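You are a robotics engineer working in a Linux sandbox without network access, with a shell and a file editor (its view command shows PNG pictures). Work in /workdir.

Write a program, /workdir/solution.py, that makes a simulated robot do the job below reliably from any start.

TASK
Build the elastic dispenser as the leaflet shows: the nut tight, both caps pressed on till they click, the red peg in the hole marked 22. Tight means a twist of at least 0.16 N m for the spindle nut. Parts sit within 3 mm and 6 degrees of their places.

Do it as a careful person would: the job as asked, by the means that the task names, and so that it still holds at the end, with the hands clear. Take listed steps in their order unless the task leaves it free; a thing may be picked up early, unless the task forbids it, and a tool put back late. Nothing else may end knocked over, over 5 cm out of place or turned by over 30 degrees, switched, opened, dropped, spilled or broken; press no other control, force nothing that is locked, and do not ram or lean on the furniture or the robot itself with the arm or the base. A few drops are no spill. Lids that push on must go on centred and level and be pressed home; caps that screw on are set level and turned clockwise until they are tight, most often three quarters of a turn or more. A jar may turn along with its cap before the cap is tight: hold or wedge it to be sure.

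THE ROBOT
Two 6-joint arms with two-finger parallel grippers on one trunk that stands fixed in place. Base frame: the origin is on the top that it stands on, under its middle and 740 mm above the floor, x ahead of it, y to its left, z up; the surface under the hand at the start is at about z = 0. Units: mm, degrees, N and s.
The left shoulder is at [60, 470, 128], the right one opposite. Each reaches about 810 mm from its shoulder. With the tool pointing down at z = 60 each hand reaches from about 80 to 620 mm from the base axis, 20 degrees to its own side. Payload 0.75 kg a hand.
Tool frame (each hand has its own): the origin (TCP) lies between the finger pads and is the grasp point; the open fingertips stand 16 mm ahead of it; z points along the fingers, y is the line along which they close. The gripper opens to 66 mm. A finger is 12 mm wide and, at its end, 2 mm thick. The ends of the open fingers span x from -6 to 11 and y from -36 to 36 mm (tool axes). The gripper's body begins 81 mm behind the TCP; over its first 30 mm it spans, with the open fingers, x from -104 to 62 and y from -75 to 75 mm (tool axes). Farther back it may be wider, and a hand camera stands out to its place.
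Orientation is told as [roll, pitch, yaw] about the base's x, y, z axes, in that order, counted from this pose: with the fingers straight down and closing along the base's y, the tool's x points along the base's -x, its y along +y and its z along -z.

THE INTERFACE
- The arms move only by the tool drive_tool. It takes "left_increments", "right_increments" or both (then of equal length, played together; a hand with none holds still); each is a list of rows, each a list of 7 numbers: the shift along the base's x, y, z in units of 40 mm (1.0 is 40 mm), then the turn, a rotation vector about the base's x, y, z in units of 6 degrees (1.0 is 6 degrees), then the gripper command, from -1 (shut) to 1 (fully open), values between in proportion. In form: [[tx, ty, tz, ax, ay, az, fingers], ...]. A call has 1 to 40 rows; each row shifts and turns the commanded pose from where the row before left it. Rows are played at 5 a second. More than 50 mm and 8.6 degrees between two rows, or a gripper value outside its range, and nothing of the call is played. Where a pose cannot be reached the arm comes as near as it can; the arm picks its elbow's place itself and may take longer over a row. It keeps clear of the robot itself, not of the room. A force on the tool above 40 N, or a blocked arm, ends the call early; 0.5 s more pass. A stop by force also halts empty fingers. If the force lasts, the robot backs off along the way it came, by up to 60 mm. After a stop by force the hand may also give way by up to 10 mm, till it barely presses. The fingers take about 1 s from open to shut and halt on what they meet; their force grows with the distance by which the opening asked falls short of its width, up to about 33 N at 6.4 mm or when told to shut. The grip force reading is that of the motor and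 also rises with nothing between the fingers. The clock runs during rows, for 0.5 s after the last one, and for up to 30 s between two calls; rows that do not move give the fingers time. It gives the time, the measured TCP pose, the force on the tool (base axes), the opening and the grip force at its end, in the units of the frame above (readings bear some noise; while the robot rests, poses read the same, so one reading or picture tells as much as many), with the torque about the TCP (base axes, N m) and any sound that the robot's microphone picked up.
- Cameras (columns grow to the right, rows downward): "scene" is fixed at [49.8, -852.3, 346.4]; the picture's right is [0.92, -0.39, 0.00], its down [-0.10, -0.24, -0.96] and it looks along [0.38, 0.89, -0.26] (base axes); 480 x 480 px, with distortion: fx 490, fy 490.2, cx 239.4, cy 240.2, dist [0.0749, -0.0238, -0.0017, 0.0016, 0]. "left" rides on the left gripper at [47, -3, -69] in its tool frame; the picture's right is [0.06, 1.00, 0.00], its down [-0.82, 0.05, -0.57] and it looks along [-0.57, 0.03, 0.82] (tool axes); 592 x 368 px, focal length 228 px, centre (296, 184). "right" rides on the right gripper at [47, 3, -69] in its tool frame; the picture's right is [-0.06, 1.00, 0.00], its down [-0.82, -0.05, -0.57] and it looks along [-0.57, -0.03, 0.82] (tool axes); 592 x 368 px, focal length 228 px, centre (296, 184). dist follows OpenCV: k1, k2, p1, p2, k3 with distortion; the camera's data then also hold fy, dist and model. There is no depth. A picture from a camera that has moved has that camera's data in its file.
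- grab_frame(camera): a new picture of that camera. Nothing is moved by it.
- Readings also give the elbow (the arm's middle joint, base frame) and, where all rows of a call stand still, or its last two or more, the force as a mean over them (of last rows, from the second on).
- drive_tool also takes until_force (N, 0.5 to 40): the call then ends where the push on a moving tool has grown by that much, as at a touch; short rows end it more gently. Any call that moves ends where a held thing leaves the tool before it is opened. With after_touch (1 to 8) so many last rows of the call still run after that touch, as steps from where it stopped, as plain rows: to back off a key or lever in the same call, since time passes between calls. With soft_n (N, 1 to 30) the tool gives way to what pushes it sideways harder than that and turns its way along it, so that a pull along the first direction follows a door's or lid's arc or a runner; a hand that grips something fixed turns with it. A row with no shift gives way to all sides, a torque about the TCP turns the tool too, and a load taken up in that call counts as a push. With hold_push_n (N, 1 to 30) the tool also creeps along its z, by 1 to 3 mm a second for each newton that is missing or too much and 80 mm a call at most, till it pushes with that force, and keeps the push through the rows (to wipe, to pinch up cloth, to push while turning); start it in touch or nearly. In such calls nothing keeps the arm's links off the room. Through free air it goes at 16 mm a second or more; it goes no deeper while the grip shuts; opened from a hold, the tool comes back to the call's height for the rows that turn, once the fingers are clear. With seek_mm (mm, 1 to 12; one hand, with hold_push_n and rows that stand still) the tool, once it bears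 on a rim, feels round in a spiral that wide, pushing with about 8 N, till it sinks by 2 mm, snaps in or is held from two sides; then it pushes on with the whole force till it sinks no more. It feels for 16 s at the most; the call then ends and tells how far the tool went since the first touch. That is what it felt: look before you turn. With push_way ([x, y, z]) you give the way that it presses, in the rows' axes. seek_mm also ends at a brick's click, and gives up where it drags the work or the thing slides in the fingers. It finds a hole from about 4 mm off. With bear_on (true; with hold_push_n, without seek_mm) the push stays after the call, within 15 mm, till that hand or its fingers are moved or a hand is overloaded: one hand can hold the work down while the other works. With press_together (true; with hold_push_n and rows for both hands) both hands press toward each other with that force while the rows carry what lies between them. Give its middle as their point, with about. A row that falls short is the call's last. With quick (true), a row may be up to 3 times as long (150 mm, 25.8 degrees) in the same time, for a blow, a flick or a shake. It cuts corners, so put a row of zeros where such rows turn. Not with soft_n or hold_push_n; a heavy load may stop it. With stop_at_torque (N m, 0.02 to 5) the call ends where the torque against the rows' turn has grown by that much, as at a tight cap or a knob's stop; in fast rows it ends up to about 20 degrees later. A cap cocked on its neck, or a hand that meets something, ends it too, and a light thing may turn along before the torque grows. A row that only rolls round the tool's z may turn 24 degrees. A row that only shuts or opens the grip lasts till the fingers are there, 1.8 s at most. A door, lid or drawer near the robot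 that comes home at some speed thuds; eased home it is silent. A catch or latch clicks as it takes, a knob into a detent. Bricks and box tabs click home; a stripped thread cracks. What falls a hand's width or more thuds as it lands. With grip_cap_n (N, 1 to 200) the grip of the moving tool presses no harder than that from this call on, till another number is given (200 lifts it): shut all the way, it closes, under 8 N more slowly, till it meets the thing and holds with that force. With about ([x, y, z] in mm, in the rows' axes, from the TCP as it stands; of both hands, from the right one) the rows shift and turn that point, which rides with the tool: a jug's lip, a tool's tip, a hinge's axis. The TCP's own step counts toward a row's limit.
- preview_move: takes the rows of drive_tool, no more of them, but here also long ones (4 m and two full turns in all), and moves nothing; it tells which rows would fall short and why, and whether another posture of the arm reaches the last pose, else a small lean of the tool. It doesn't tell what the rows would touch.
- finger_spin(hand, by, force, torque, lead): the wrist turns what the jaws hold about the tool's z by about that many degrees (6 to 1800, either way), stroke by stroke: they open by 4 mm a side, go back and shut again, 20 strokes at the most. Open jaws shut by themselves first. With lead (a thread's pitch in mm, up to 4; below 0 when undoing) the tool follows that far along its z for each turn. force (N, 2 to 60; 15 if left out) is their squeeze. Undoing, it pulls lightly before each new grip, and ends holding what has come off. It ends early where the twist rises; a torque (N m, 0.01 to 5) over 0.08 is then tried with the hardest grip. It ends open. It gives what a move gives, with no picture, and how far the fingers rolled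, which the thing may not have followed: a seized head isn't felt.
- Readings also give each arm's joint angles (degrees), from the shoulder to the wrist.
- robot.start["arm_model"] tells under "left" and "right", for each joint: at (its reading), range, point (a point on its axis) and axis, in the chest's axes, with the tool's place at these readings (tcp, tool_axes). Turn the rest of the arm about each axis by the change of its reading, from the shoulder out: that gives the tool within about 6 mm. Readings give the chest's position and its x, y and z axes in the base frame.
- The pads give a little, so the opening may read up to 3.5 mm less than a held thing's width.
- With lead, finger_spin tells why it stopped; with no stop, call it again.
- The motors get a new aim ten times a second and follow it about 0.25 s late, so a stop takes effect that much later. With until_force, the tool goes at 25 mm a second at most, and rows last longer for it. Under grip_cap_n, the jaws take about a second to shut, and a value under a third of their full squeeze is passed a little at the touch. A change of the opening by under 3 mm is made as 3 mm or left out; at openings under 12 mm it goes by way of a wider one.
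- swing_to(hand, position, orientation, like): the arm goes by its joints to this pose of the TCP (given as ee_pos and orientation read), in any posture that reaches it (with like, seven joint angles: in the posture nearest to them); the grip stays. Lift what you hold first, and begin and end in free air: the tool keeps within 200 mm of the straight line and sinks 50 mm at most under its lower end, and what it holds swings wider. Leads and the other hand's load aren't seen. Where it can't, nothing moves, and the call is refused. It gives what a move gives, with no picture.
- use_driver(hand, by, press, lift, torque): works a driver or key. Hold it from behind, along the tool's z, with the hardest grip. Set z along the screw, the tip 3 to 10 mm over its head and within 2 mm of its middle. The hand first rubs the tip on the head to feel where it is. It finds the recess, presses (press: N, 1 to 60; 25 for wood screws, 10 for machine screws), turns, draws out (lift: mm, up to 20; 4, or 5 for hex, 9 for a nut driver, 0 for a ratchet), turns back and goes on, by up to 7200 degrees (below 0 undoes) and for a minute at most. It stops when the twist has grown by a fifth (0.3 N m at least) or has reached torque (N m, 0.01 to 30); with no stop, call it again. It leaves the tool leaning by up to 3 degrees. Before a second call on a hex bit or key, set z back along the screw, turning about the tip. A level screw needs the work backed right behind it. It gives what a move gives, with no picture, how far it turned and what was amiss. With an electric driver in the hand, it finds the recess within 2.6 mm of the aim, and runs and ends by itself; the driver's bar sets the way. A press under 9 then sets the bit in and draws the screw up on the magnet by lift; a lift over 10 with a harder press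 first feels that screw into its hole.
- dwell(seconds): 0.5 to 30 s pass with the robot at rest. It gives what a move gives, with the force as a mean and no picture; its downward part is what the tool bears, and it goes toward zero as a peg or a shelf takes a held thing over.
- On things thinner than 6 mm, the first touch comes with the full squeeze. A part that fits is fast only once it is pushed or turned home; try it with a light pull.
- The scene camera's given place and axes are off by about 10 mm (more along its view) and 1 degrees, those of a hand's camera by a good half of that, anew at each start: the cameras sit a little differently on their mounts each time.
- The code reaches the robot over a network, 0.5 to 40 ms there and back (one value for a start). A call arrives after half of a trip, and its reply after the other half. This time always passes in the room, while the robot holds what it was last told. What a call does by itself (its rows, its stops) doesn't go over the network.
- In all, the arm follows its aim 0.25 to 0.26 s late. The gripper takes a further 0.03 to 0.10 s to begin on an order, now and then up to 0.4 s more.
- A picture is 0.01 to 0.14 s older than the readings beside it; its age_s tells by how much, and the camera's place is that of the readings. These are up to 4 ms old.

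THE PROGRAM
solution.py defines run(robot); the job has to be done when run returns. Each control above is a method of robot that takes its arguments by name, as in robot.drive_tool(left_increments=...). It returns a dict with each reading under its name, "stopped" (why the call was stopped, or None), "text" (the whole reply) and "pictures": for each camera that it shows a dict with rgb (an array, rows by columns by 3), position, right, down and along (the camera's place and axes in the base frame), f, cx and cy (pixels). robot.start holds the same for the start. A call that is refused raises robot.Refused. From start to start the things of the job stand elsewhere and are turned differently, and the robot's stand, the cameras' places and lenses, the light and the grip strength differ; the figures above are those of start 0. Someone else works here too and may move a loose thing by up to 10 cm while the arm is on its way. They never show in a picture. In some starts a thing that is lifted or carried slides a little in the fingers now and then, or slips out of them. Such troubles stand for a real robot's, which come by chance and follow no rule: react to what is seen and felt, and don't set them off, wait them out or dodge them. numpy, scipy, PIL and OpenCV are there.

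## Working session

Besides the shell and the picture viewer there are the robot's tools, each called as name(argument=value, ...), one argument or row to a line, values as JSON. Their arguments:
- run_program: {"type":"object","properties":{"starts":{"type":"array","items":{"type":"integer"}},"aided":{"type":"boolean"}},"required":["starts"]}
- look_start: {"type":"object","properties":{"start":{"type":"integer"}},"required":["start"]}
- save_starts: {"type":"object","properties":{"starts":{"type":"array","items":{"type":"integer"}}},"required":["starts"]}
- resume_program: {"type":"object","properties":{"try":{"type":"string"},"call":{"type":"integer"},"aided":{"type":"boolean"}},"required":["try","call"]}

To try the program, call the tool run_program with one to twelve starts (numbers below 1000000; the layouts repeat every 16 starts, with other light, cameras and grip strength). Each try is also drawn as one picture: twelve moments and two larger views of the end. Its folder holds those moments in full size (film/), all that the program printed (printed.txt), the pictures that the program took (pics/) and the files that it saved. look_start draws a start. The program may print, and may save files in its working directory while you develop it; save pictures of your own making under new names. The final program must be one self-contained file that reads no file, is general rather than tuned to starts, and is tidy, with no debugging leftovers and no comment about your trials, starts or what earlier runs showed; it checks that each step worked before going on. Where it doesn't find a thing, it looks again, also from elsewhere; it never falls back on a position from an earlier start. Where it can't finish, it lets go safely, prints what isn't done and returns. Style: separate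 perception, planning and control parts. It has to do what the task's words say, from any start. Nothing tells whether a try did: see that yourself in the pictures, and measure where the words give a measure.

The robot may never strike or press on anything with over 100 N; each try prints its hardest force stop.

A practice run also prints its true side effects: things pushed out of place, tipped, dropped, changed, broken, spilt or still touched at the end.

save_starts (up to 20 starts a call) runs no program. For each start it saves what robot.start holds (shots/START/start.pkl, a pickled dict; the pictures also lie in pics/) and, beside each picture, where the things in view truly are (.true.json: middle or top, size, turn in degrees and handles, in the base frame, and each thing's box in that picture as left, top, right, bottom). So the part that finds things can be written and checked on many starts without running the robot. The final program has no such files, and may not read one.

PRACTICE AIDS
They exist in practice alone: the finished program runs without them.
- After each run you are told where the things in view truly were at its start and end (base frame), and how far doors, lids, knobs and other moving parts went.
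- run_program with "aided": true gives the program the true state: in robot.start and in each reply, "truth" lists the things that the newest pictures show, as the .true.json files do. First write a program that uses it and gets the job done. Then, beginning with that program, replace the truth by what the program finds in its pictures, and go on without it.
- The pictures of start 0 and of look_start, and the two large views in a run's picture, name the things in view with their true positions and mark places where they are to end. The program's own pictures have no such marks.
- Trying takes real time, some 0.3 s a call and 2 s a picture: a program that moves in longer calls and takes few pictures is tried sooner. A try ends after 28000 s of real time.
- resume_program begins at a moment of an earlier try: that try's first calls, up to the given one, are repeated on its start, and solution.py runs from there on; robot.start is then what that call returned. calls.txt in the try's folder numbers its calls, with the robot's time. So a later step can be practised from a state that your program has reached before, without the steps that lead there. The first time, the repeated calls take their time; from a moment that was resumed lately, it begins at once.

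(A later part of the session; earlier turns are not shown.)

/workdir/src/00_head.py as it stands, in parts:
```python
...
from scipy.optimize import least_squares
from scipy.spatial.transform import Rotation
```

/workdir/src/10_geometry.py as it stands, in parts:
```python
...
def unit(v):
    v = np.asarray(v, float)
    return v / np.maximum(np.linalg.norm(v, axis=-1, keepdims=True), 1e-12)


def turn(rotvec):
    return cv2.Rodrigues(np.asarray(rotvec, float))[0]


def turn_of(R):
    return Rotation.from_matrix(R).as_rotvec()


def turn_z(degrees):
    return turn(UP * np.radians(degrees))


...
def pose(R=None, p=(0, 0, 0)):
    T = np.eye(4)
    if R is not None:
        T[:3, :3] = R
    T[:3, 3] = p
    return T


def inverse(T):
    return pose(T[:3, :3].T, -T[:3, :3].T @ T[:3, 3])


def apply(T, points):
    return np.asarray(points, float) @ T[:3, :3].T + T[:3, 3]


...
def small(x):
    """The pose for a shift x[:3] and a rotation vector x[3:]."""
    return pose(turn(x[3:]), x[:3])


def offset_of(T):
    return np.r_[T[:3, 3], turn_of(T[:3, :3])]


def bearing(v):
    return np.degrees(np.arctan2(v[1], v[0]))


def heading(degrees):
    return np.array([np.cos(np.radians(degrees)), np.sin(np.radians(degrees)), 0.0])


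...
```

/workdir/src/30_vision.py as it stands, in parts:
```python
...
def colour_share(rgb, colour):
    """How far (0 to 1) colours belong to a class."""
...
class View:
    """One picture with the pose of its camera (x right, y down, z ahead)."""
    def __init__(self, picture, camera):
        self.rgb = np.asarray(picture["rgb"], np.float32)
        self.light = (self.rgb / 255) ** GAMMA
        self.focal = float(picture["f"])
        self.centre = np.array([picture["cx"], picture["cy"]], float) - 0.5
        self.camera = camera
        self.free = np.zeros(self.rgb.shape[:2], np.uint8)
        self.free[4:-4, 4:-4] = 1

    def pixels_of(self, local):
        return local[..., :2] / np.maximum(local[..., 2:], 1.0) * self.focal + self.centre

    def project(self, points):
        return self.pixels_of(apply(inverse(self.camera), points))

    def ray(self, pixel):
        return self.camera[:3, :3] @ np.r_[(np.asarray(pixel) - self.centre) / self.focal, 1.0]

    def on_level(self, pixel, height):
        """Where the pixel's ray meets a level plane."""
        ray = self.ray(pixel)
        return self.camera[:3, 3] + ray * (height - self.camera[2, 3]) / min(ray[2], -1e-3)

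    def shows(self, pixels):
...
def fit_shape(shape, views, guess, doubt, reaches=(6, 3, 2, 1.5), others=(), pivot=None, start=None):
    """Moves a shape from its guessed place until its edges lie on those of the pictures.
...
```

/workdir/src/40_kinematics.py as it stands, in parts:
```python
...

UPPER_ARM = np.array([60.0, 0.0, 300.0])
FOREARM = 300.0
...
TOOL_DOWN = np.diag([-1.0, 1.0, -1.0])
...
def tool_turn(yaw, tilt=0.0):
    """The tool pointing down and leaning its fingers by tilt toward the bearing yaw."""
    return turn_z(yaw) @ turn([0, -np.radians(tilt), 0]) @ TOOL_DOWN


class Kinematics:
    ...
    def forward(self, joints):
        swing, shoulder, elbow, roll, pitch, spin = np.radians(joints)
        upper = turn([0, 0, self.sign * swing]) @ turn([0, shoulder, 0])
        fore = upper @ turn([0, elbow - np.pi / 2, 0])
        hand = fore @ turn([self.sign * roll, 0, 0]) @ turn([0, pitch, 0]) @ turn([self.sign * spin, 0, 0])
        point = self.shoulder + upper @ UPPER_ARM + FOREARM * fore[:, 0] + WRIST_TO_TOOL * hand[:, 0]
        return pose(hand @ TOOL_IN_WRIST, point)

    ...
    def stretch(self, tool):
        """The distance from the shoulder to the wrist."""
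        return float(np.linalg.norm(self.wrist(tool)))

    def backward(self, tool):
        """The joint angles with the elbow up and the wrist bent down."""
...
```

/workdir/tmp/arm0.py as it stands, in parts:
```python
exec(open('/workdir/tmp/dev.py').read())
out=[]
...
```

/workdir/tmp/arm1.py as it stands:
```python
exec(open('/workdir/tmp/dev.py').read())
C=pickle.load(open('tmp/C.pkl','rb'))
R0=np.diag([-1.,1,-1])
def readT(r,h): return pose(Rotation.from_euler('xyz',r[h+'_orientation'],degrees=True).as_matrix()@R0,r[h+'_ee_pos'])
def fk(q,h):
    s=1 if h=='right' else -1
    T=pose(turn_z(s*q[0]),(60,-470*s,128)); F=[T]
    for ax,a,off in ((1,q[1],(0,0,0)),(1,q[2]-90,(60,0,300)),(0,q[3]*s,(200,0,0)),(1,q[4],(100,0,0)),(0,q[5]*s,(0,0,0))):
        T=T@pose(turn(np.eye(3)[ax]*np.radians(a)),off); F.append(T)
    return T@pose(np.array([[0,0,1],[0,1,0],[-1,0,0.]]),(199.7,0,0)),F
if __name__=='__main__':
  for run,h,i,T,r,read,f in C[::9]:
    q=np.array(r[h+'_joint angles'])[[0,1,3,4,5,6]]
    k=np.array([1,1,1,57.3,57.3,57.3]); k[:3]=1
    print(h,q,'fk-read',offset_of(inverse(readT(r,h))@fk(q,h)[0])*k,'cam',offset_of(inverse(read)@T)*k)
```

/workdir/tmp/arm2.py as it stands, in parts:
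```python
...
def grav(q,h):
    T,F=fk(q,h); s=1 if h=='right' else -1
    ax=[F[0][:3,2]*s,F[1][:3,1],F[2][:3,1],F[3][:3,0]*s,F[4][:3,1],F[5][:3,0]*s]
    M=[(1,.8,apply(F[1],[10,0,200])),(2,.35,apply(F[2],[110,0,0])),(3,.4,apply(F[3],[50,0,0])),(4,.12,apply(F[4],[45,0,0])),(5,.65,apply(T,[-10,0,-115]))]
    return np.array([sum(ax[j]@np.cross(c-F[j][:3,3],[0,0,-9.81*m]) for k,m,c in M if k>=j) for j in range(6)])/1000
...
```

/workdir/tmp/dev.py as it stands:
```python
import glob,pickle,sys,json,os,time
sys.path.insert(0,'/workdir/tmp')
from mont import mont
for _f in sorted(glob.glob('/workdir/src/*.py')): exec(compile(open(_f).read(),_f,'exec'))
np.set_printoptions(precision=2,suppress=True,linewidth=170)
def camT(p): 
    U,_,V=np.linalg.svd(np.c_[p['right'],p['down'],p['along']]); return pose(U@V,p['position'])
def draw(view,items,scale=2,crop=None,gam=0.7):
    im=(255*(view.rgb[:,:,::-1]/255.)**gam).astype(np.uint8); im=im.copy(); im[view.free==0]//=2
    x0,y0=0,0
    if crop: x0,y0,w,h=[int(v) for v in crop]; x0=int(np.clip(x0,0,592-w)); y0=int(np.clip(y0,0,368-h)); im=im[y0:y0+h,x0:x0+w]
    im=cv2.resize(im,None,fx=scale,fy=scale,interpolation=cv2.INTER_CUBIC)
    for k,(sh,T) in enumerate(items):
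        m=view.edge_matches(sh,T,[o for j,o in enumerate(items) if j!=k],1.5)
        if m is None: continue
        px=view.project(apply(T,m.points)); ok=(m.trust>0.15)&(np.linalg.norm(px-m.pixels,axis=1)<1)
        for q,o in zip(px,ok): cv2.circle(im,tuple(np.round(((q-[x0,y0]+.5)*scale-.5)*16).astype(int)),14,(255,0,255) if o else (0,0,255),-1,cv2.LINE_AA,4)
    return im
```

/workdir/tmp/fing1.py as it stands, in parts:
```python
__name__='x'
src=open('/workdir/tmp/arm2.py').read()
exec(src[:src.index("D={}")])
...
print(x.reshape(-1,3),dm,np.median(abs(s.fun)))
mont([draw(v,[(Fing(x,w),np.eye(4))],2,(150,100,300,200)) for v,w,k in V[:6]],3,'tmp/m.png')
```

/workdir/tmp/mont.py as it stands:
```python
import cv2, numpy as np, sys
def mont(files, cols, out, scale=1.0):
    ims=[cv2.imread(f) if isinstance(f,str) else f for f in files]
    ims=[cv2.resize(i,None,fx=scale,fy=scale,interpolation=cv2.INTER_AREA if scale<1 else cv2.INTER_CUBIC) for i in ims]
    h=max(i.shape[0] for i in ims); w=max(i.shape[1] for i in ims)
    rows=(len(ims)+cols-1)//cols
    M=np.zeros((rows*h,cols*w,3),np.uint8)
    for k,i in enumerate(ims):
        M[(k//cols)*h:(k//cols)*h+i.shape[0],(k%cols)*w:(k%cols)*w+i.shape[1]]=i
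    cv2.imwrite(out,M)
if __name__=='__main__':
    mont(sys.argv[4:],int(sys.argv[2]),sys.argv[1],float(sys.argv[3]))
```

View /workdir/start0/pics/000_scene.png

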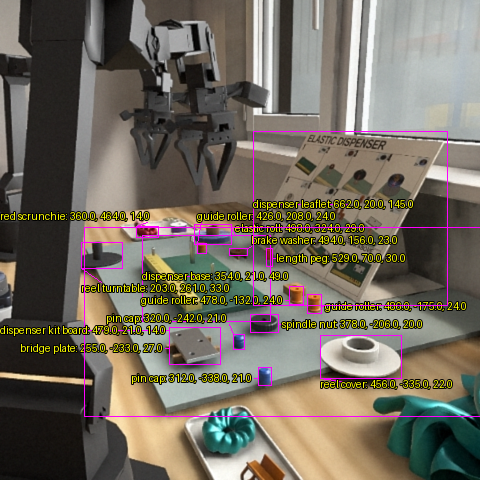

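View /workdir/start0/pics/000_right.png

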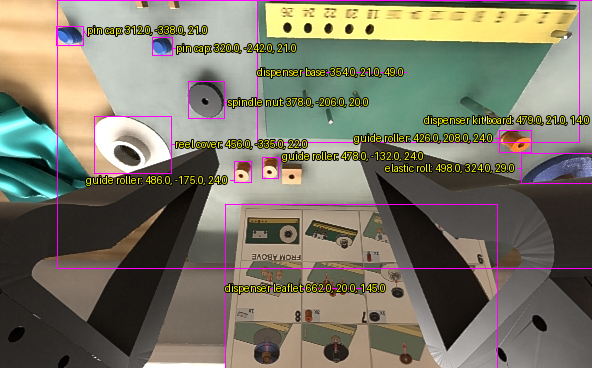

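```bash
cd /workdir; python -c "
import pickle
s=pickle.load(open('shots/0/start.pkl','rb'))
print(s.keys())
for h in ('left','right'):
    m=s['arm_model'][h]
    print(m.keys() if isinstance(m,dict) else type(m))
    for j in m['joints']: print(j)
L=pickle.load(open('runs/004_start0/log.pkl','rb'))
print({k:v for k,v in L[9][1].items() if k not in('pictures','truth')})
print({k:(v if k!='rgb' else v.shape) for k,v in L[9][2].items()})
"; head -5 runs/004_start0/calls.txt | cut -c1-300
```

```text
dict_keys(['stopped', 'text', 'clock', 'left_ee_pos', 'left_orientation', 'left_contact_force', 'left_wrist_torque', 'left_width', 'left_finger_force', 'left_joint angles', 'left_elbow', 'right_ee_pos', 'right_orientation', 'right_contact_force', 'right_wrist_torque', 'right_width', 'right_finger_force', 'right_joint angles', 'right_elbow', 'chest position', 'chest axes', 'pictures', 'arm_model'])
dict_keys(['at', 'range', 'point', 'axis', 'slides', 'tcp', 'tool_axes'])
1 2.2 s drive_tool
2 5.3 s drive_tool
3 6.5 s drive_tool
4 7.6 s drive_tool
5 8.7 s drive_toolTraceback (most recent call last):
  File "<string>", line 8, in <module>
    for j in m['joints']: print(j)
             ~^^^^^^^^^^
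KeyError: 'joints'
```

```bash
cd /workdir; python -c "
exec(open('tmp/dev.py').read())
L=pickle.load(open('runs/004_start0/log.pkl','rb'))
ims=[]
for i in (9,10,11,12,13,22,23,24,25,26):
    im=np.asarray(L[i][2]['rgb'])[:,:,::-1]
    ims.append(cv2.resize(im[0:200,196:396],None,fx=2,fy=2,interpolation=cv2.INTER_CUBIC))
mont(ims,4,'tmp/m.png')
"
```

```text
(no output)
```

View /workdir/tmp/m.png

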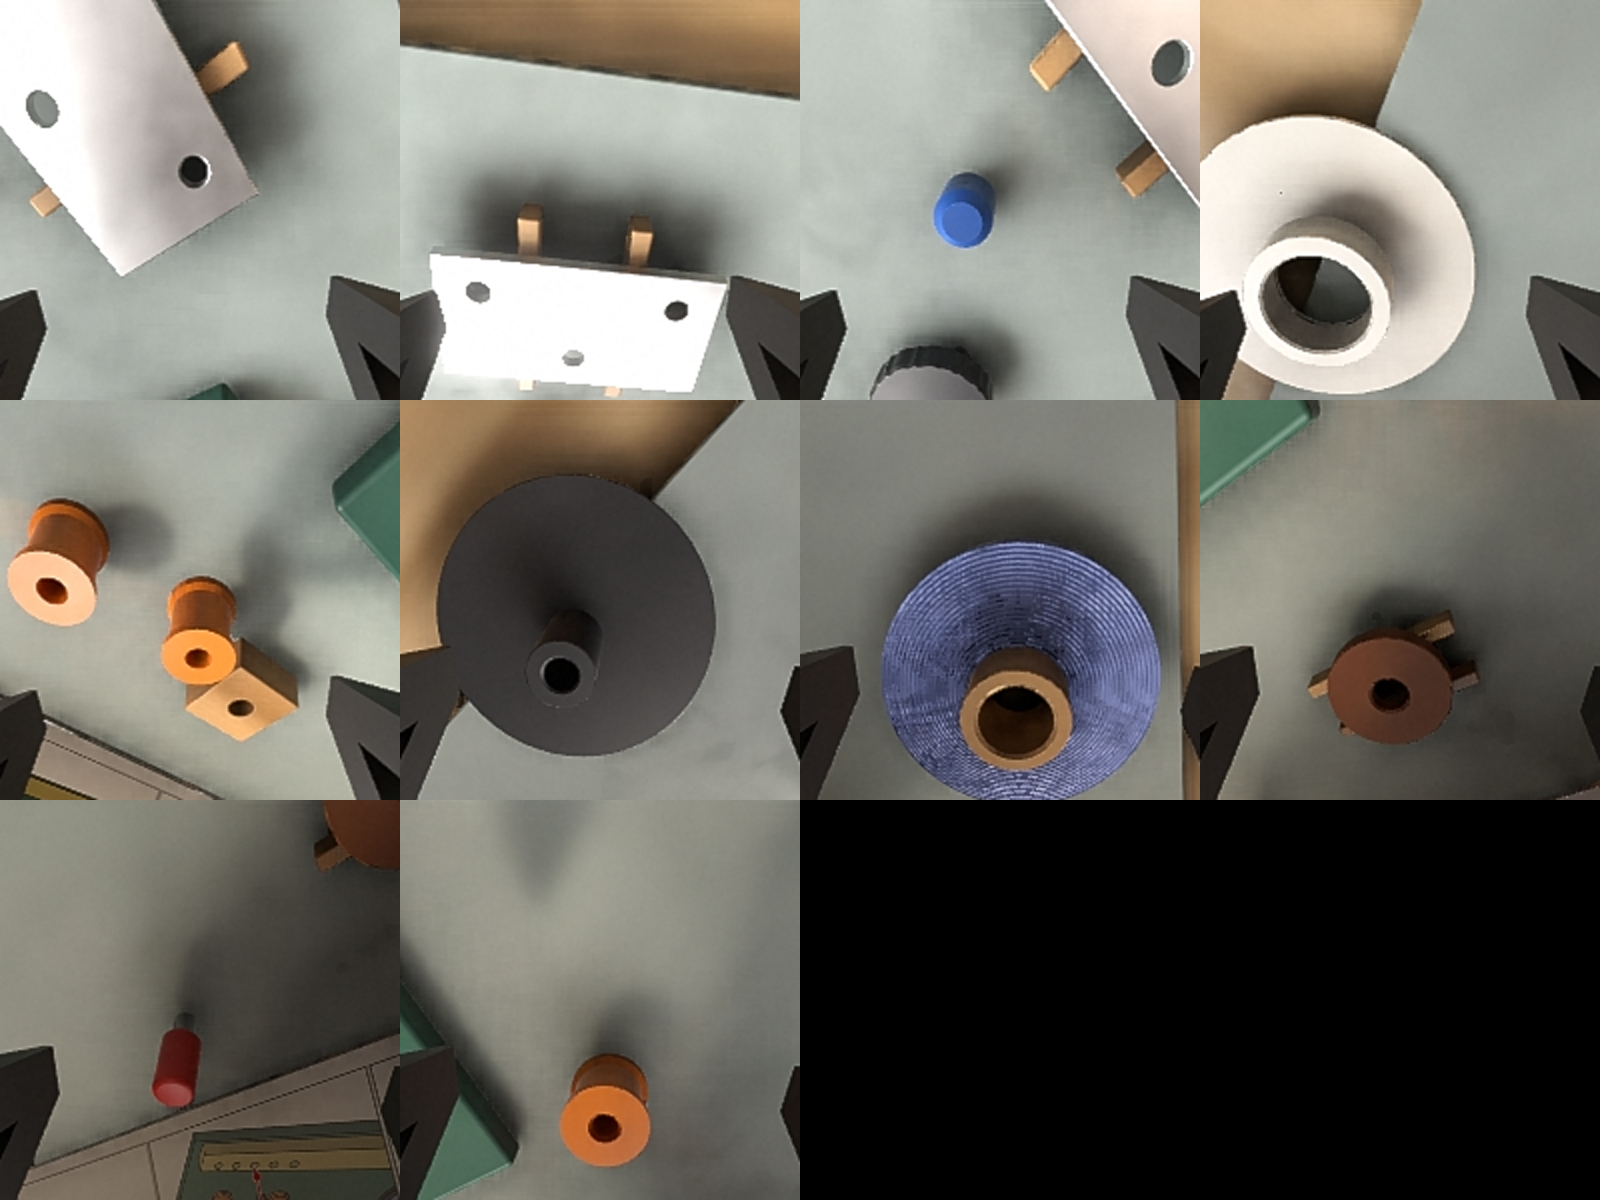

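```bash
cd /workdir; python -c "
import pickle
s=pickle.load(open('shots/0/start.pkl','rb'))
for h in ('left','right'):
    m=s['arm_model'][h]
    print(m['range'])
L=pickle.load(open('runs/004_start0/log.pkl','rb'))
print({k:v for k,v in L[9][1].items() if k not in('pictures','truth')})
print({k:(v if k!='rgb' else v.shape) for k,v in L[9][2].items()})
"
```

```text
[[-175.0, 175.0], [-104.0, 70.0], [0.0, 0.0], [2.0, 178.0], [-175.0, 175.0], [-105.0, 126.0], [-175.0, 175.0]]
[[-175.0, 175.0], [-104.0, 70.0], [0.0, 0.0], [2.0, 178.0], [-175.0, 175.0], [-105.0, 126.0], [-175.0, 175.0]]
{'stopped': None, 'text': "clock: 62.9\nleft_ee_pos: [199.2, 300.9, 252.6]\nleft_orientation: [-0.4, -0.2, -0.2]\nleft_contact_force: [0.2, -0.7, -1.2]\nleft_mean force: [0.13, -0.37, -0.05]\nleft_wrist_torque: [0.0, 0.0, -0.02]\nleft_width: 65.9\nleft_finger_force: 0.1\nleft_joint angles: [50.4, -26.6, 0.0, 110.9, 0.1, 95.2, 50.1]\nleft_elbow: [7.8, 532.0, 423.1]\nright_ee_pos: [259.5, -194.0, 72.1]\nright_orientation: [1.3, 1.0, 54.3]\nright_contact_force: [1.5, 1.2, -0.7]\nright_mean force: [1.46, 1.64, -0.53]\nright_wrist_torque: [-0.01, 0.06, 0.03]\nright_width: 65.9\nright_finger_force: 0.0\nright_joint angles: [53.4, 4.8, 0.0, 115.3, 1.5, 61.0, -1.6]\nright_elbow: [110.1, -402.0, 422.0]\nright joints allow a turn about the tool's z of: [170.0, -170.0]\nchest position: [0.1, 0.2, 127.9]\nchest axes: [[1.0, 0.0, 0.0], [0.0, 1.0, 0.0], [0.0, 0.0, 1.0]]", 'clock': 62.9, 'left_ee_pos': [199.2, 300.9, 252.6], 'left_orientation': [-0.4, -0.2, -0.2], 'left_contact_force': [0.2, -0.7, -1.2], 'left_mean force': [0.13, -0.37, -0.05], 'left_wrist_torque': [0.0, 0.0, -0.02], 'left_width': 65.9, 'left_finger_force': 0.1, 'left_joint angles': [50.4, -26.6, 0.0, 110.9, 0.1, 95.2, 50.1], 'left_elbow':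 [7.8, 532.0, 423.1], 'right_ee_pos': [259.5, -194.0, 72.1], 'right_orientation': [1.3, 1.0, 54.3], 'right_contact_force': [1.5, 1.2, -0.7], 'right_mean force': [1.46, 1.64, -0.53], 'right_wrist_torque': [-0.01, 0.06, 0.03], 'right_width': 65.9, 'right_finger_force': 0.0, 'right_joint angles': [53.4, 4.8, 0.0, 115.3, 1.5, 61.0, -1.6], 'right_elbow': [110.1, -402.0, 422.0], "right joints allow a turn about the tool's z of": [170.0, -170.0], 'chest position': [0.1, 0.2, 127.9], 'chest axes': [[1.0, 0.0, 0.0], [0.0, 1.0, 0.0], [0.0, 0.0, 1.0]]}
{'position': array([ 232.2, -230.6,  140.4]), 'right': array([-0.7748,  0.6318,  0.0218]), 'down': array([0.5334, 0.635 , 0.5589]), 'along': array([ 0.3393,  0.4446, -0.829 ]), 'f': 227.5, 'cx': 296.0, 'cy': 184.0, 'age_s': 0.047, 'rgb': (368, 592, 3)}
```

```bash
cd /workdir; export OMP_NUM_THREADS=1 OPENBLAS_NUM_THREADS=1; cat > tmp/sag.py <<'E'
__name__='x'
src=open('/workdir/tmp/arm2.py').read()
exec(src[:src.index("D={}")])
D={}
for run,h,i,T,r,read,f in C:
    K=Kinematics(h); q=K.backward(readT(r,h)); qc=K.backward(pose(r['cmd'][1]@R0,r['cmd'][0]))
    D.setdefault((run,h),[]).append((q,qc-q,grav(q,h)))
for k,d in D.items():
    q,e,g=(np.array(x) for x in zip(*d)); s=np.tanh(np.diff(q,axis=0)/.5); e=e[1:]; g=g[1:]
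    out=[]
    for j in range(6):
        A=np.c_[np.ones(len(e)),g[:,j]+1e-6,s[:,j]]; c=np.linalg.solve(A.T@A+np.diag([0,.01,0]),A.T@e[:,j]); out.append(np.r_[c,np.std(A@c-e[:,j]),g[:,j].min(),g[:,j].max()])
    print(k); print(np.array(out).T)
E
python tmp/sag.py
```

```text
('005_start0', 'right')
[[ 0.66  1.88 18.17 -0.99 -1.85  0.71]
 [-0.   -0.38 -4.79  1.61  4.51 -2.55]
 [ 0.02  0.67  0.35 -0.08  0.29  0.04]
 [ 0.28  0.86  1.12  0.42  1.11  0.55]
 [ 0.    3.15  3.59 -0.27  0.   -0.01]
 [ 0.    7.62  3.76  0.24  0.23  0.01]]
('005_start0', 'left')
[[ 0.51  0.99 17.41 -0.35 -0.02  0.62]
 [-0.   -0.17 -5.07 11.99  3.2  -1.32]
 [-0.15 -0.11 -0.85  0.44 -0.24 -0.29]
 [ 0.58  1.34  2.34  1.04  2.    0.78]
 [ 0.    2.44  3.48 -0.26 -0.08 -0.01]
 [ 0.    8.48  3.84  0.11  0.3   0.01]]
('005_start6', 'right')
[[ 0.31  2.31 14.92 -0.87 -1.47  0.43]
 [-0.   -0.42 -4.02  2.62  4.24 -2.33]
 [ 0.14  0.71  0.49 -0.03  0.41  0.1 ]
 [ 0.32  0.89  1.28  0.52  1.19  0.57]
 [ 0.    3.27  3.58 -0.27  0.01 -0.01]
 [ 0.    7.81  3.76  0.24  0.23  0.01]]
('005_start6', 'left')
[[ 0.33  1.19  3.08 -0.6  -0.25  0.23]
 [-0.   -0.16 -1.1   9.8   1.75 -0.75]
 [-0.12  0.02 -0.5   0.54 -0.1  -0.23]
 [ 0.51  0.89  1.5   0.84  1.44  0.62]
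 [ 0.    2.29  3.47 -0.26 -0.08 -0.01]
 [ 0.    8.29  3.85  0.11  0.3   0.01]]
```

```bash
cd /workdir; export OMP_NUM_THREADS=1 OPENBLAS_NUM_THREADS=1; cat >> tmp/sag.py <<'E'
for run,h,i,T,r,read,f in C:
    if run=='005_start0' and h=='left':
        K=Kinematics(h); Tr=readT(r,h); q=K.backward(Tr); Tc=pose(r['cmd'][1]@R0,r['cmd'][0]); qc=K.backward(Tc)
        print(i,q.round(0),(qc-q).round(1),(Tc[:3,3]-Tr[:3,3]).round(1),np.degrees(turn_of(Tc[:3,:3]@Tr[:3,:3].T)).round(1),round(K.stretch(Tc)))
E
python tmp/sag.py | tail -28
```

```text
 [ 0.    8.29  3.85  0.11  0.3   0.01]]
38 [ 55.  27.  63.  -3.  94. -46.] [ 0.5 -0.5  0.4 -1.4 -1.5  0.3] [ 2.6 -2.4  1.7] [-0.5 -2.  -0.3] 544
39 [ 55.  27.  63.  -3.  94. -47.] [ 0.3 -0.5  0.8 -1.2 -1.6  1. ] [ 2.8 -1.4 -0.1] [-0.4 -1.8  0.5] 544
40 [54. 21. 79.  6. 83. 72.] [-0.3 -1.   0.2  0.5 -0.   0.2] [0.3 1.  7.3] [-1.  -0.1  0.6] 502
41 [ 54.  29.  58.  -7.  98. -51.] [ 0.6 -1.1  1.2 -1.2 -1.8  0.6] [ 0.2 -2.1  3.3] [-0.7 -2.1 -0.3] 554
42 [ 55.  30.  50.   7. 107.   1.] [ 0.8 -1.5  0.4 -0.9 -0.5  0.4] [-3.8 -0.6 10.1] [-0.8 -1.6 -0.1] 572
43 [ 55.  43.  43.  -2. 104. -52.] [ 0.9 -1.2  2.  -1.3 -2.4  0.2] [-1.7 -3.8  0.2] [-0.6 -2.1 -0.8] 579
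44 [ 56.  45.  43.  -3. 103. -53.] [ 0.3 -2.6  2.1 -1.  -1.9  0.6] [ 0.8  0.1 12.4] [-1.4 -2.3  0.3] 579
45 [ 46.  26.  78.   4.  86. -26.] [ 0.4 -1.3  0.6 -0.9 -0.9  1.2] [ 0.4 -0.5  6.9] [-0.4 -1.9  0.6] 505
46 [ 52.  28.  66.   0.  84. -69.] [ 1.  -0.9  1.3 -1.4 -2.4  0.6] [-1.3 -4.9  1.6] [-0.8 -2.3 -0.5] 534
47 [55. 15. 93.  3. 65. 30.] [ 0.7 -0.5 -0.4 -0.4  0.1  1. ] [-2.5 -3.4  5.6] [-0.4 -0.6  0.2] 458
48 [ 58.  34.  60.   1.  89. -15.] [ 0.8  0.2 -0.8 -1.1 -0.1  0.2] [-1.2 -4.5  2.2] [-0.  -1.3 -0.7] 553
49 [ 58.  36.  59.   1.  89. -15.] [ 0.7 -1.6  0.6 -0.9 -0.8  0.9] [-2.2 -2.1 11.2] [-1.  -1.8  0.1] 553
50 [ 48.  26.  70.   1.  91. -20.] [ 0.4 -1.7  1.  -0.8 -0.8  0.3] [-1.5  0.9  8.2] [-0.6 -1.6 -0.2] 525
52 [ 60.   3. 108.   4.  55.  17.] [ 0.2  1.  -1.2 -0.6  0.3  0.8] [ 2.9 -4.1 -0.9] [ 0.4 -0.2  0.4] 406
53 [ 66. -10. 104.  -6.  73.  47.] [ 0.5 -0.2 -0.7 -0.1  0.3  0.6] [-1.8 -2.4  5.3] [-0.6 -0.3  0.1] 419
54 [ 67. -10. 104.  -6.  73.  47.] [-0.2  0.4 -0.4  0.2 -0.1  0.2] [ 1.6 -1.9  0.1] [-0.2  0.1  0.4] 419
55 [58. 32. 63.  0. 86.  9.] [ 0.1  0.7 -1.4 -0.9  0.4  0.2] [ 4.1 -2.2  0.5] [ 0.2 -0.9  0.1] 549
56 [ 52. -22. 125.  -0.  53. -10.] [ 0.7 -0.   0.3 -1.7 -0.5  1.8] [ 0.9  0.1 -0.8] [ 0.3 -0.9  0.6] 330
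57 [ 44.   6.  93.  12.  77. -58.] [ 0.6 -0.1  0.2 -1.2 -1.7  0.7] [ 3.4 -2.7 -0.6] [-0.1 -1.9  0.3] 458
58 [ 49.  33.  51.  -5. 104. -74.] [ 0.8 -1.2  1.8 -1.1 -2.4  0.4] [-0.8 -3.6  0.4] [-0.6 -2.1 -0.5] 566
59 [ 49.  31.  58.  -4.  98. -74.] [ 1.1  1.2 -4.8 -2.1  3.7  0.9] [ 0.5 -4.3 14.8] [ 1.5 -1.6  0.2] 566
60 [65. 27. 74. -7. 80. 16.] [-0.3  1.8 -4.7  2.   3.7 -0.7] [-0.9 -8.3  8.5] [-0.1  2.1  0.3] 529
61 [ 32.  10.  84.  19.  80. -88.] [ 1.8  1.7 -4.2 -2.9  2.4  2.6] [ 3.5 -7.9  6.9] [ 2.4 -1.  -0.2] 502
62 [ 52.  28.  59.  -1.  93. -45.] [ 0.8  4.1 -8.3 -1.   6.   1.1] [ 2.3 -8.6  8.1] [2.  0.3 0.6] 571
63 [58. 20. 76.  1. 85. 48.] [-0.6 -0.1 -2.5  3.1  1.2 -0.7] [-2.1 -7.9 14. ] [-2.8  1.9  0.1] 519
64 [59. 20. 76.  1. 85. 48.] [-0.8 -0.1 -2.3  3.1  1.2 -0.8] [-1.1 -5.9 13.4] [-2.6  2.   0.2] 519
65 [ 34.  20.  89.  23.  68. -99.] [ 1.5  1.2 -3.8 -2.9  1.7  2.8] [ 5.1 -8.4  6.9] [ 1.9 -1.3 -0.3] 485
```

```bash
cd /workdir; export OMP_NUM_THREADS=1 OPENBLAS_NUM_THREADS=1; cat > tmp/fing2.py <<'E'
exec(open('/workdir/tmp/fing1.py').read().replace("mont([draw","#"))
pickle.dump({k:M[k]@small(dm[keys.index(k)]*sc) for k in keys},open('tmp/M.pkl','wb'))
E
python tmp/fing2.py | tail -1; cat > tmp/fing3.py <<'E'
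exec(open('/workdir/tmp/dev.py').read())
M=pickle.load(open('tmp/M.pkl','rb')); L=pickle.load(open('runs/005_start0/log.pkl','rb'))
H=[np.array([(7.2,-.1,15.7),(-1.5,-.1,15.7),(8.5,1.9,15.7),(-1.5,1.9,15.7),(15.6,17.4,-20),(-18.1,4.5,-30),(17.5,6.5,-36),(18,22,-36),(-28,7,-58),(-28,30,-58),(20,30,-55)]),
 np.array([(20,6.6,-59),(22,24,-60),(17.5,6.5,-36),(18,22,-36),(-28,7,-58),(20,34,-62)])]
ims=[]
for i in range(5):
    h,r,p=L[i]; v=View(p,M['005_start0',h]); w=r[h+'_width']; im=(255*(v.rgb[:,:,::-1]/255)**.5).astype(np.uint8).copy()
    for s in(-1,1):
        for P in H:
            px=v.project(np.c_[P[:,0],s*(w/2+P[:,1]),P[:,2]]); cv2.polylines(im,[cv2.convexHull(px.round().astype(np.int32))],True,(0,0,255))
    cv2.putText(im,str(w),(10,20),0,.6,(0,0,255)); ims.append(im)
mont(ims[:4],2,'tmp/m.png')
E
python tmp/fing3.py
```

```text
 [ 1.04 -0.03 -0.02 -0.04 -0.4   0.08]] 0.0956294291271472
```

View /workdir/tmp/m.png

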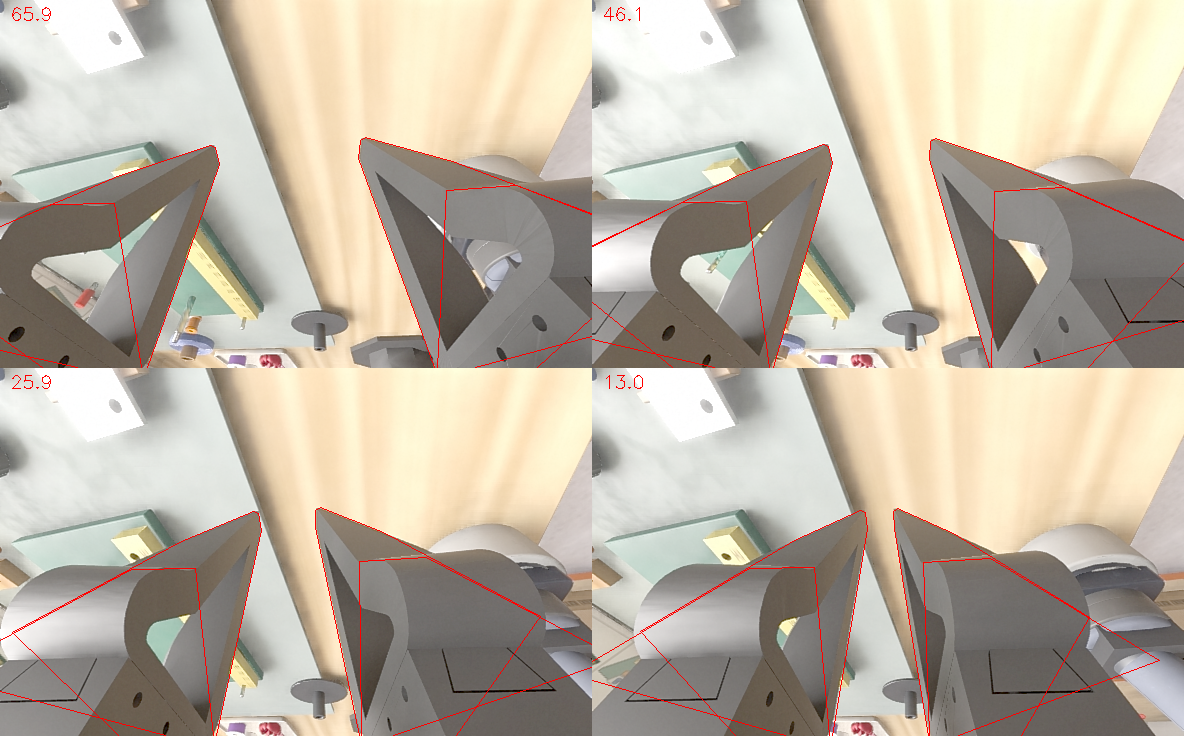

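```bash
cd /workdir; mv src/40_kinematics.py src/15_kinematics.py; cat > src/22_hand.py <<'E'
# The hand, in the tool's frame; a finger's y counts outward from its pad.
FULL_OPEN = 66.0
TIP = 15.6
FINGER_EDGES = (((7.13, -0.07, 15.64), (-1.43, -0.12, 15.59), (0, -1, 1), 8),
                ((-1.43, -0.12, 15.59), (-18.08, 4.5, -30), (-1, -1, 0), 40),
                ((8.41, 1.86, 15.64), (15.54, 17.33, -20), (1, 1, 0), 30))
FINGER_HULLS = (np.array([(7.2, -0.1, 15.7), (-1.5, -0.1, 15.7), (8.5, 1.9, 15.7), (-1.5, 1.9, 15.7),
                          (15.6, 17.4, -20), (-18.1, 4.5, -30), (17.5, 6.5, -36), (18, 24, -36),
                          (-28, 7, -58), (-28, 30, -58)]),
                np.array([(19, 6.5, -36), (19, 90, -36), (20, 6.5, -59), (22, 90, -59), (-28, 7, -58)]))


def both_fingers(points, opening):
    return [(np.asarray(points, float) + [0, opening / 2, 0]) * [1, side, 1] for side in (1, -1)]


def camera_mount(side):
    """Where a hand's camera is meant to sit."""
    sign = 1.0 if side == "left" else -1.0
    along = unit([-0.574, 0.0345 * sign, 0.818])
    down = unit(np.cross(along, [0.06 * sign, 0.998, 0.0]))
    return pose(np.c_[np.cross(down, along), down, along], [47.0, -3.0 * sign, -68.5])


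class FingerOutline:
    """The edges of the fingers that their own camera sees, as a shape to be fitted."""

    def __init__(self, opening):
        rows = []
        for start, end, out, count in FINGER_EDGES:
            for (a, b), side in zip(both_fingers([start, end], opening), (1, -1)):
                points = a + np.linspace(0.1, 0.9, count)[:, None] * (b - a)
                rows.append((points, np.tile(unit(b - a), (count, 1)), np.tile(unit(out) * [1, side, 1], (count, 1))))
        self.rows = [np.concatenate(column) for column in zip(*rows)]

    def edges(self, eye):
        count = len(self.rows[0])
        return (*self.rows, np.full(count, "black", object), np.ones(count, bool))


E
cat > src/32_calibration.py <<'E'
# ----------------------------------------------------------------------------
# Perception: the base, and where hands and cameras truly are
# ----------------------------------------------------------------------------

BOARD_TOP = 12.0
DEGREES = np.array([1, 1, 1, *np.radians([1, 1, 1])])


def guess_base(view):
    """A rough place of the base from its yellow rule and the green plate beside it, or None."""
    yellow, green = ((colour_share(view.rgb, colour) > 0.5) & (view.free > 0) for colour in ("yellow", "green"))
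    near_green = cv2.dilate(green.astype(np.uint8), np.ones((9, 9))) > 0
    count, labels = cv2.connectedComponents(cv2.morphologyEx(yellow.astype(np.uint8), cv2.MORPH_CLOSE, np.ones((5, 5))))
    contact = np.bincount(labels[near_green & yellow], minlength=count + 1)
    if contact[1:].max() < 100:
        return None
    rule = view.on_level(np.argwhere(labels == 1 + contact[1:].argmax())[:, ::-1], BOARD_TOP + RULE_TOP - 2)[:, :2]
    centre, size, angle = cv2.minAreaRect(rule.astype(np.float32))
    if not (220 < max(size) < 360 and min(size) < 70):
        return None
    place = pose(turn_z(angle + 90 * (size[1] > size[0])), [*centre, BOARD_TOP])
    plate = apply(inverse(place), view.on_level(np.argwhere(green)[::5, ::-1], BOARD_TOP + PLATE_TOP))
    beside = plate[(np.abs(plate[:, 0]) < 150) & (np.abs(plate[:, 1]) < 130), 1]
    return place @ pose(turn_z(0 if np.sign(beside).sum() > 0 else 180)) @ pose(p=(0, 57, 0))


def whitener(weight, floor):
    """Scales the errors of a fit by what the picture tells, but trusts it no better than floor."""
    covariance = 2.0 * np.linalg.inv(weight + 1e-6 * np.eye(6)) + np.diag((floor * DEGREES) ** 2)
    return np.linalg.cholesky(np.linalg.inv(covariance)).T


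class Calibration:
    """Each arm's joint offsets and camera mount, and the base's place, from pictures of base and fingers."""

    DOUBT = np.array([2.0, 0.7, 0.7, 3.0, 3.0, 3.0, 5.0, 5.0, 5.0, 0.7, 0.7, 0.7])

    def __init__(self):
        self.chains = {side: Kinematics(side) for side in SIDES}
        self.errors = {side: np.zeros(12) for side in SIDES}
        self.base = None
        self.base_sightings, self.finger_sightings = [], []

    def tool(self, side, joints):
        return self.chains[side].forward(joints + self.errors[side][:6])

    def joints(self, side, tool):
        """The readings at which the tool truly has this pose."""
        return self.chains[side].backward(tool) - self.errors[side][:6]

    def mount(self, side):
        return camera_mount(side) @ small(self.errors[side][6:] * DEGREES)

    def learn_fingers(self, view):
        """Fits the fingers' outline in a view of an empty hand; tells whether it was found."""
        bare = View(view.picture, self.mount(view.side))
        fit = fit_shape(FingerOutline(view.opening), [bare], np.eye(4), (5, 5, 5, 0.7, 0.7, 0.7),
                        reaches=(30, 20, 12, 8, 5, 3, 2, 1.5))
        if fit.support < 0.6:
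            return False
        scale = whitener(fit.weight, np.array([0.1, 0.1, 0.1, 0.2, 0.2, 0.2]))
        self.finger_sightings.append((view.side, inverse(bare.camera) @ fit.place, scale))
        self.solve()
        return True

    def learn_base(self, view):
        """Fits the base in a view; tells whether it was found."""
        fits = [fit_shape(BASE, [view], guess, (20, 20, 20, 5, 5, 5), reaches=(20, 12, 8, 5, 3, 2, 1.5, 1.5))
                for guess in (self.base, guess_base(view)) if guess is not None]
        fit = max(fits, key=lambda fit: fit.support * fit.count, default=None)
        if fit is None or fit.support < 0.55 or fit.count < 120:
            return False
        if self.base is None:
            self.base = pose(turn_z(bearing(fit.place[:3, 0])), [*fit.place[:2, 3], BOARD_TOP])
        scale = whitener(fit.weight, np.array([0.3, 0.3, 0.3, 0.1, 0.1, 0.1]))
        self.base_sightings.append((view.side, view.joints, inverse(view.camera) @ fit.place, scale))
        self.solve()
        return True

    def misfits(self):
        base = [scale @ offset_of(inverse(self.tool(side, joints) @ self.mount(side) @ seen) @ self.base)
                for side, joints, seen, scale in self.base_sightings]
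        return base, [scale @ offset_of(inverse(self.mount(side) @ seen)) for side, seen, scale in self.finger_sightings]

    def solve(self):
        def residuals(x):
            self.errors = {side: x[12 * k:12 * k + 12] for k, side in enumerate(SIDES)}
            if self.base is not None:
                self.base = pose(turn_z(x[26]), [x[24], x[25], BOARD_TOP])
            base, fingers = self.misfits()
            tamed = [misfit / (1 + misfit @ misfit / 100) ** 0.25 for misfit in base + fingers]
            return np.concatenate(tamed + [x[:24] / np.tile(self.DOUBT, 2), 1e-3 * (x[24:] - place)])

        place = np.zeros(3) if self.base is None else np.r_[self.base[:2, 3], bearing(self.base[:3, 0])]
        start = np.concatenate([self.errors[side] for side in SIDES] + [place])
        residuals(least_squares(residuals, start, method="lm", xtol=1e-5, ftol=1e-4).x)


class HandView(View):
    """A picture of a hand camera, with the fingers masked out."""

    def __init__(self, picture, side, joints, opening, calibration):
        super().__init__(picture, None)
        self.side, self.joints, self.opening = side, joints, opening
        self.locate(calibration)

    def locate(self, calibration):
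        """Places the camera as the calibration now has it."""
        mount = calibration.mount(self.side)
        self.tool = calibration.tool(self.side, self.joints)
        self.camera = self.tool @ mount
        hidden = np.ones(self.free.shape, np.uint8)
        hidden[1:-1, 1:-1] = 0
        for hull in FINGER_HULLS:
            for finger in both_fingers(hull, self.opening):
                outline = self.pixels_of(apply(inverse(mount), finger))
                cv2.fillConvexPoly(hidden, cv2.convexHull(np.round(outline).astype(np.int32)), 1)
        self.free = 1 - cv2.dilate(hidden, np.ones((7, 7)))


E
cat > src/60_arm.py <<'E'
# ----------------------------------------------------------------------------
# Control: one arm
# ----------------------------------------------------------------------------

class Trouble(Exception):
    """A step did not go as it should."""


class Arm:
    """Moves a tool to true poses, closing the loop on the readings."""

    FRICTION = 0.85 * np.array([0.25, 0.65, 0.55, 0.2, 0.25, 0.2])
    ROWS_PER_CALL = 40

    def __init__(self, robot, side, calibration, readings):
        self.robot, self.side, self.calibration, self.readings = robot, side, calibration, readings
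        self.chain = calibration.chains[side]
        self.lead = np.zeros(6)
        self.fingers = 1.0

    def reading(self, name):
        return np.asarray(self.readings[f"{self.side}_{name}"], float)

    @property
    def joints(self):
        R = Rotation.from_euler("xyz", self.reading("orientation"), degrees=True).as_matrix()
        return self.chain.backward(pose(R @ TOOL_DOWN, self.reading("ee_pos")))

    @property
    def tool(self):
        return self.calibration.tool(self.side, self.joints)

    @property
    def opening(self):
        return float(self.reading("width"))

    def call(self, control, **arguments):
        try:
            reply = getattr(self.robot, control)(**arguments)
        except self.robot.Refused as refusal:
            raise Trouble(f"{control} was refused: {refusal}") from refusal
        self.readings.update(reply)
        return reply

    def play(self, steps, **options):
        """Plays steps of the commanded pose (mm and radians); gives the last reply."""
        rows = [[*map(float, np.r_[step[:3] / 40, np.degrees(step[3:]) / 6]), self.fingers] for step in steps]
        for first in range(0, len(rows), self.ROWS_PER_CALL):
            reply = self.call("drive_tool", **{f"{self.side}_increments": rows[first:first + self.ROWS_PER_CALL]},
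                              **options)
            if reply["stopped"]:
                break
        return reply

    def follow(self, path, **options):
        """Runs through true poses, one a row, leading each joint by its friction."""
        start = before = self.joints
        lead, aims = self.lead, [start]
        for tool in path:
            joints = self.calibration.joints(self.side, tool)
            moves = np.abs(joints - before) > 0.015
            lead = np.where(moves, np.sign(joints - before) * self.FRICTION, lead)
            before = np.where(moves, joints, before)
            aims.append(joints + lead - self.lead)
        poses = [self.chain.forward(aim) for aim in aims]
        reply = self.play([np.r_[b[:3, 3] - a[:3, 3], turn_of(b[:3, :3] @ a[:3, :3].T)]
                           for a, b in zip(poses, poses[1:])], **options)
        left_over = np.clip(self.lead + aims[-1] - self.joints, -self.FRICTION, self.FRICTION)
        self.lead = np.where(np.abs(self.joints - start) > 3.0, lead, left_over)
        return reply

    def line(self, start, end, pace):
        """Poses along a straight way, eased in and out, of about pace mm a row at the fastest."""
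        first, last = self.chain.backward(start), self.chain.backward(end)
        turned = max(np.degrees(np.linalg.norm(turn_of(end[:3, :3] @ start[:3, :3].T))),
                     np.abs(last - first)[[0, 3, 5]].sum())
        count = int(np.ceil(1.3 * max(np.linalg.norm(end[:3, 3] - start[:3, 3]) / pace, turned / 6.5, 0.1)))
        shares = np.arange(1, count + 1) / count
        shares -= 0.3 * np.sin(2 * np.pi * shares) / (2 * np.pi)
        return [pose(self.chain.forward(first + share * (last - first))[:3, :3],
                     start[:3, 3] + share * (end[:3, 3] - start[:3, 3])) for share in shares]

    def move(self, *stations, pace=38.0, **options):
        path = [self.tool]
        for station in stations:
            path += self.line(path[-1], station, pace)
        reply = self.follow(path[1:], **options)
        if reply["stopped"]:
            raise Trouble(f"the {self.side} arm was stopped: {reply['stopped']}")

    def settle(self, goal, point=(0, 0, 0), within=0.4, tries=8):
        """Corrects until a point of the tool is at its goal; gives the distance that remains."""
        for attempt in range(tries + 1):
            tool = self.tool
            error = apply(goal, point) - apply(tool, point)
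            distance = np.linalg.norm(error * [1, 1, 0.5])
            askew = np.degrees(np.linalg.norm(turn_of(goal[:3, :3] @ tool[:3, :3].T)))
            if attempt == tries or (distance < within and askew < 1.5 * within):
                return distance
            self.move(goal, pace=8.0)

    def grip(self, opening, **options):
        """Asks for an opening in mm and waits for the fingers."""
        self.fingers = float(np.clip(2 * opening / FULL_OPEN - 1, -1, 1))
        return self.play([np.zeros(6)] * 3, **options)

    def look(self):
        picture = self.robot.grab_frame(camera=self.side)["pictures"][self.side]
        return HandView(picture, self.side, self.joints, self.opening, self.calibration)


E
python - <<'E'
import re
p='/workdir/src/30_vision.py'; s=open(p).read()
s=s.replace('''        self.rgb = np.asarray(picture["rgb"], np.float32)''','''        self.picture = picture
        self.rgb = np.asarray(picture["rgb"], np.float32)''')
s=s.replace('''    def ray(self, pixel):
        return self.camera[:3, :3] @ np.r_[(np.asarray(pixel) - self.centre) / self.focal, 1.0]

    def on_level(self, pixel, height):
        """Where the pixel's ray meets a level plane."""
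        ray = self.ray(pixel)
        return self.camera[:3, 3] + ray * (height - self.camera[2, 3]) / min(ray[2], -1e-3)
''','''    def on_level(self, pixels, height):
        """Where the pixels' rays meet a level plane."""
        rays = (np.asarray(pixels) - self.centre) / self.focal @ self.camera[:3, :2].T + self.camera[:3, 2]
        return self.camera[:3, 3] + rays * (height - self.camera[2, 3]) / np.minimum(rays[..., 2:], -1e-3)
''')
open(p,'w').write(s)
p='/workdir/src/15_kinematics.py'; s=open(p).read()
s=s.replace('UPPER_ARM = ','SIDES = ("left", "right")\nUPPER_ARM = ',1)
open(p,'w').write(s)
E
cat > src/50_planning.py <<'E'
# ----------------------------------------------------------------------------
# Planning
# ----------------------------------------------------------------------------

LONGEST_STRETCH = 585.0
JOINT_LIMITS = np.array([(-150, 150), (-95, 64), (15, 170), (-100, 100), (12, 119), (-162, 162)], float)


def reachable(chain, tool, stretch=LONGEST_STRETCH):
    joints = chain.backward(tool)
    return chain.stretch(tool) <= stretch and bool(np.all((joints > JOINT_LIMITS[:, 0]) & (joints < JOINT_LIMITS[:, 1])))


def lean(toward, degrees):
    """The rotation that swings a hanging tool's fingers toward a bearing."""
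    return turn(heading(toward - 90) * np.radians(degrees))


def viewpoint(chain, point, distance, spin, outward=0.0, sideways=0.0):
    """A tool pose whose camera has the point in the free part of its picture, or None.

    spin turns the hand from the arm's own bearing; it leans outward as far as it has to.
    """
    way = bearing(point - chain.shoulder)
    in_tool = np.array([47.0, 0.0, -68.5]) + distance * unit([-0.2, 0.0, 1.0])
    for degrees in np.arange(outward, 56, 5):
        R = lean(way + 90, sideways) @ lean(way, degrees) @ tool_turn(way + spin)
        tool = pose(R, point - R @ in_tool)
        if reachable(chain, tool, LONGEST_STRETCH - 15):
            return tool
    return None


E
cat > build.py <<'E'
import glob,sys
parts=[open(f).read().rstrip('\n') for f in sorted(glob.glob('/workdir/src/*.py'))]
text='\n\n\n'.join(parts)+'\n'
text=text.replace('import Rotation\n\n\n#','import Rotation\n\n#')
for extra in sys.argv[1:]: text+='\n\n'+open(extra).read()
open('/workdir/solution.py','w').write(text)
E
cat > tmp/x_cal.py <<'E'
import pickle,time
def run(robot):
    np.set_printoptions(precision=2,suppress=True,linewidth=170)
    cal=Calibration(); rd=dict(robot.start); arms={s:Arm(robot,s,cal,rd) for s in SIDES}; LOG=[]; TR={}
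    def look(a,tag):
        g=robot.grab_frame(camera=a.side); p=g['pictures'][a.side]
        LOG.append((tag,a.side,a.joints,a.opening,{k:p[k] for k in('rgb','f','cx','cy')},g.get('truth')))
        return HandView(p,a.side,a.joints,a.opening,cal)
    home=lambda a:pose(tool_turn(-30*(1 if a.side=='left' else -1)),(190,390*(1 if a.side=='left' else -1),260))
    arms['left'].move(home(arms['left']))
    for side in ('right','left'):
        a=arms[side]; s=1 if side=='right' else -1
        a.move(viewpoint(a.chain,np.array([345,0,25.]),320,-s*58,10))
        v=look(a,'cal'); ok=cal.learn_fingers(v); v.locate(cal); ok2=cal.learn_base(v); out=[ok,ok2]
        for d,spin,o,sw,sh in ((260,-130,20,-10,30),(200,-60,15,20,70),(300,0,35,0,0),(240,120,25,10,40),(220,45,10,-20,60)):
            p=cal.base[:3,3]+unit((a.chain.shoulder-cal.base[:3,3])*[1,1,0])*sh+UP*15
            T=viewpoint(a.chain,p,d,s*spin,o,s*sw)
            if T is None: out.append(None); continue
            a.move(T); v=look(a,'cal'); out.append(cal.learn_base(v))
            if spin==0:
                a.grip(22); v=look(a,'fing'); out.append(cal.learn_fingers(v)); a.grip(66)
        print(side,out,cal.errors[side])
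        for x,y,spin in ((480,-120,0),(460,-330,0),(330,-360,0),(200,-300,0),(330,-230,-90),(350,-420,90)):
            T=viewpoint(a.chain,np.array([x,s*y+cal.base[1,3],20.]),290,s*spin)
            if T is None: print('no',x,y); continue
            a.move(T); look(a,'survey')
        a.move(home(a))
    print(cal.base[:3,3],bearing(cal.base[:3,0]),np.array([np.linalg.norm(m) for m in sum(cal.misfits(),[])]).round(1))
    pickle.dump((LOG,cal.errors,cal.base,robot.start.get('truth')),open('log.pkl','wb'))
E
python build.py tmp/x_cal.py; python -c "import solution"
```

```text
(no output)
```

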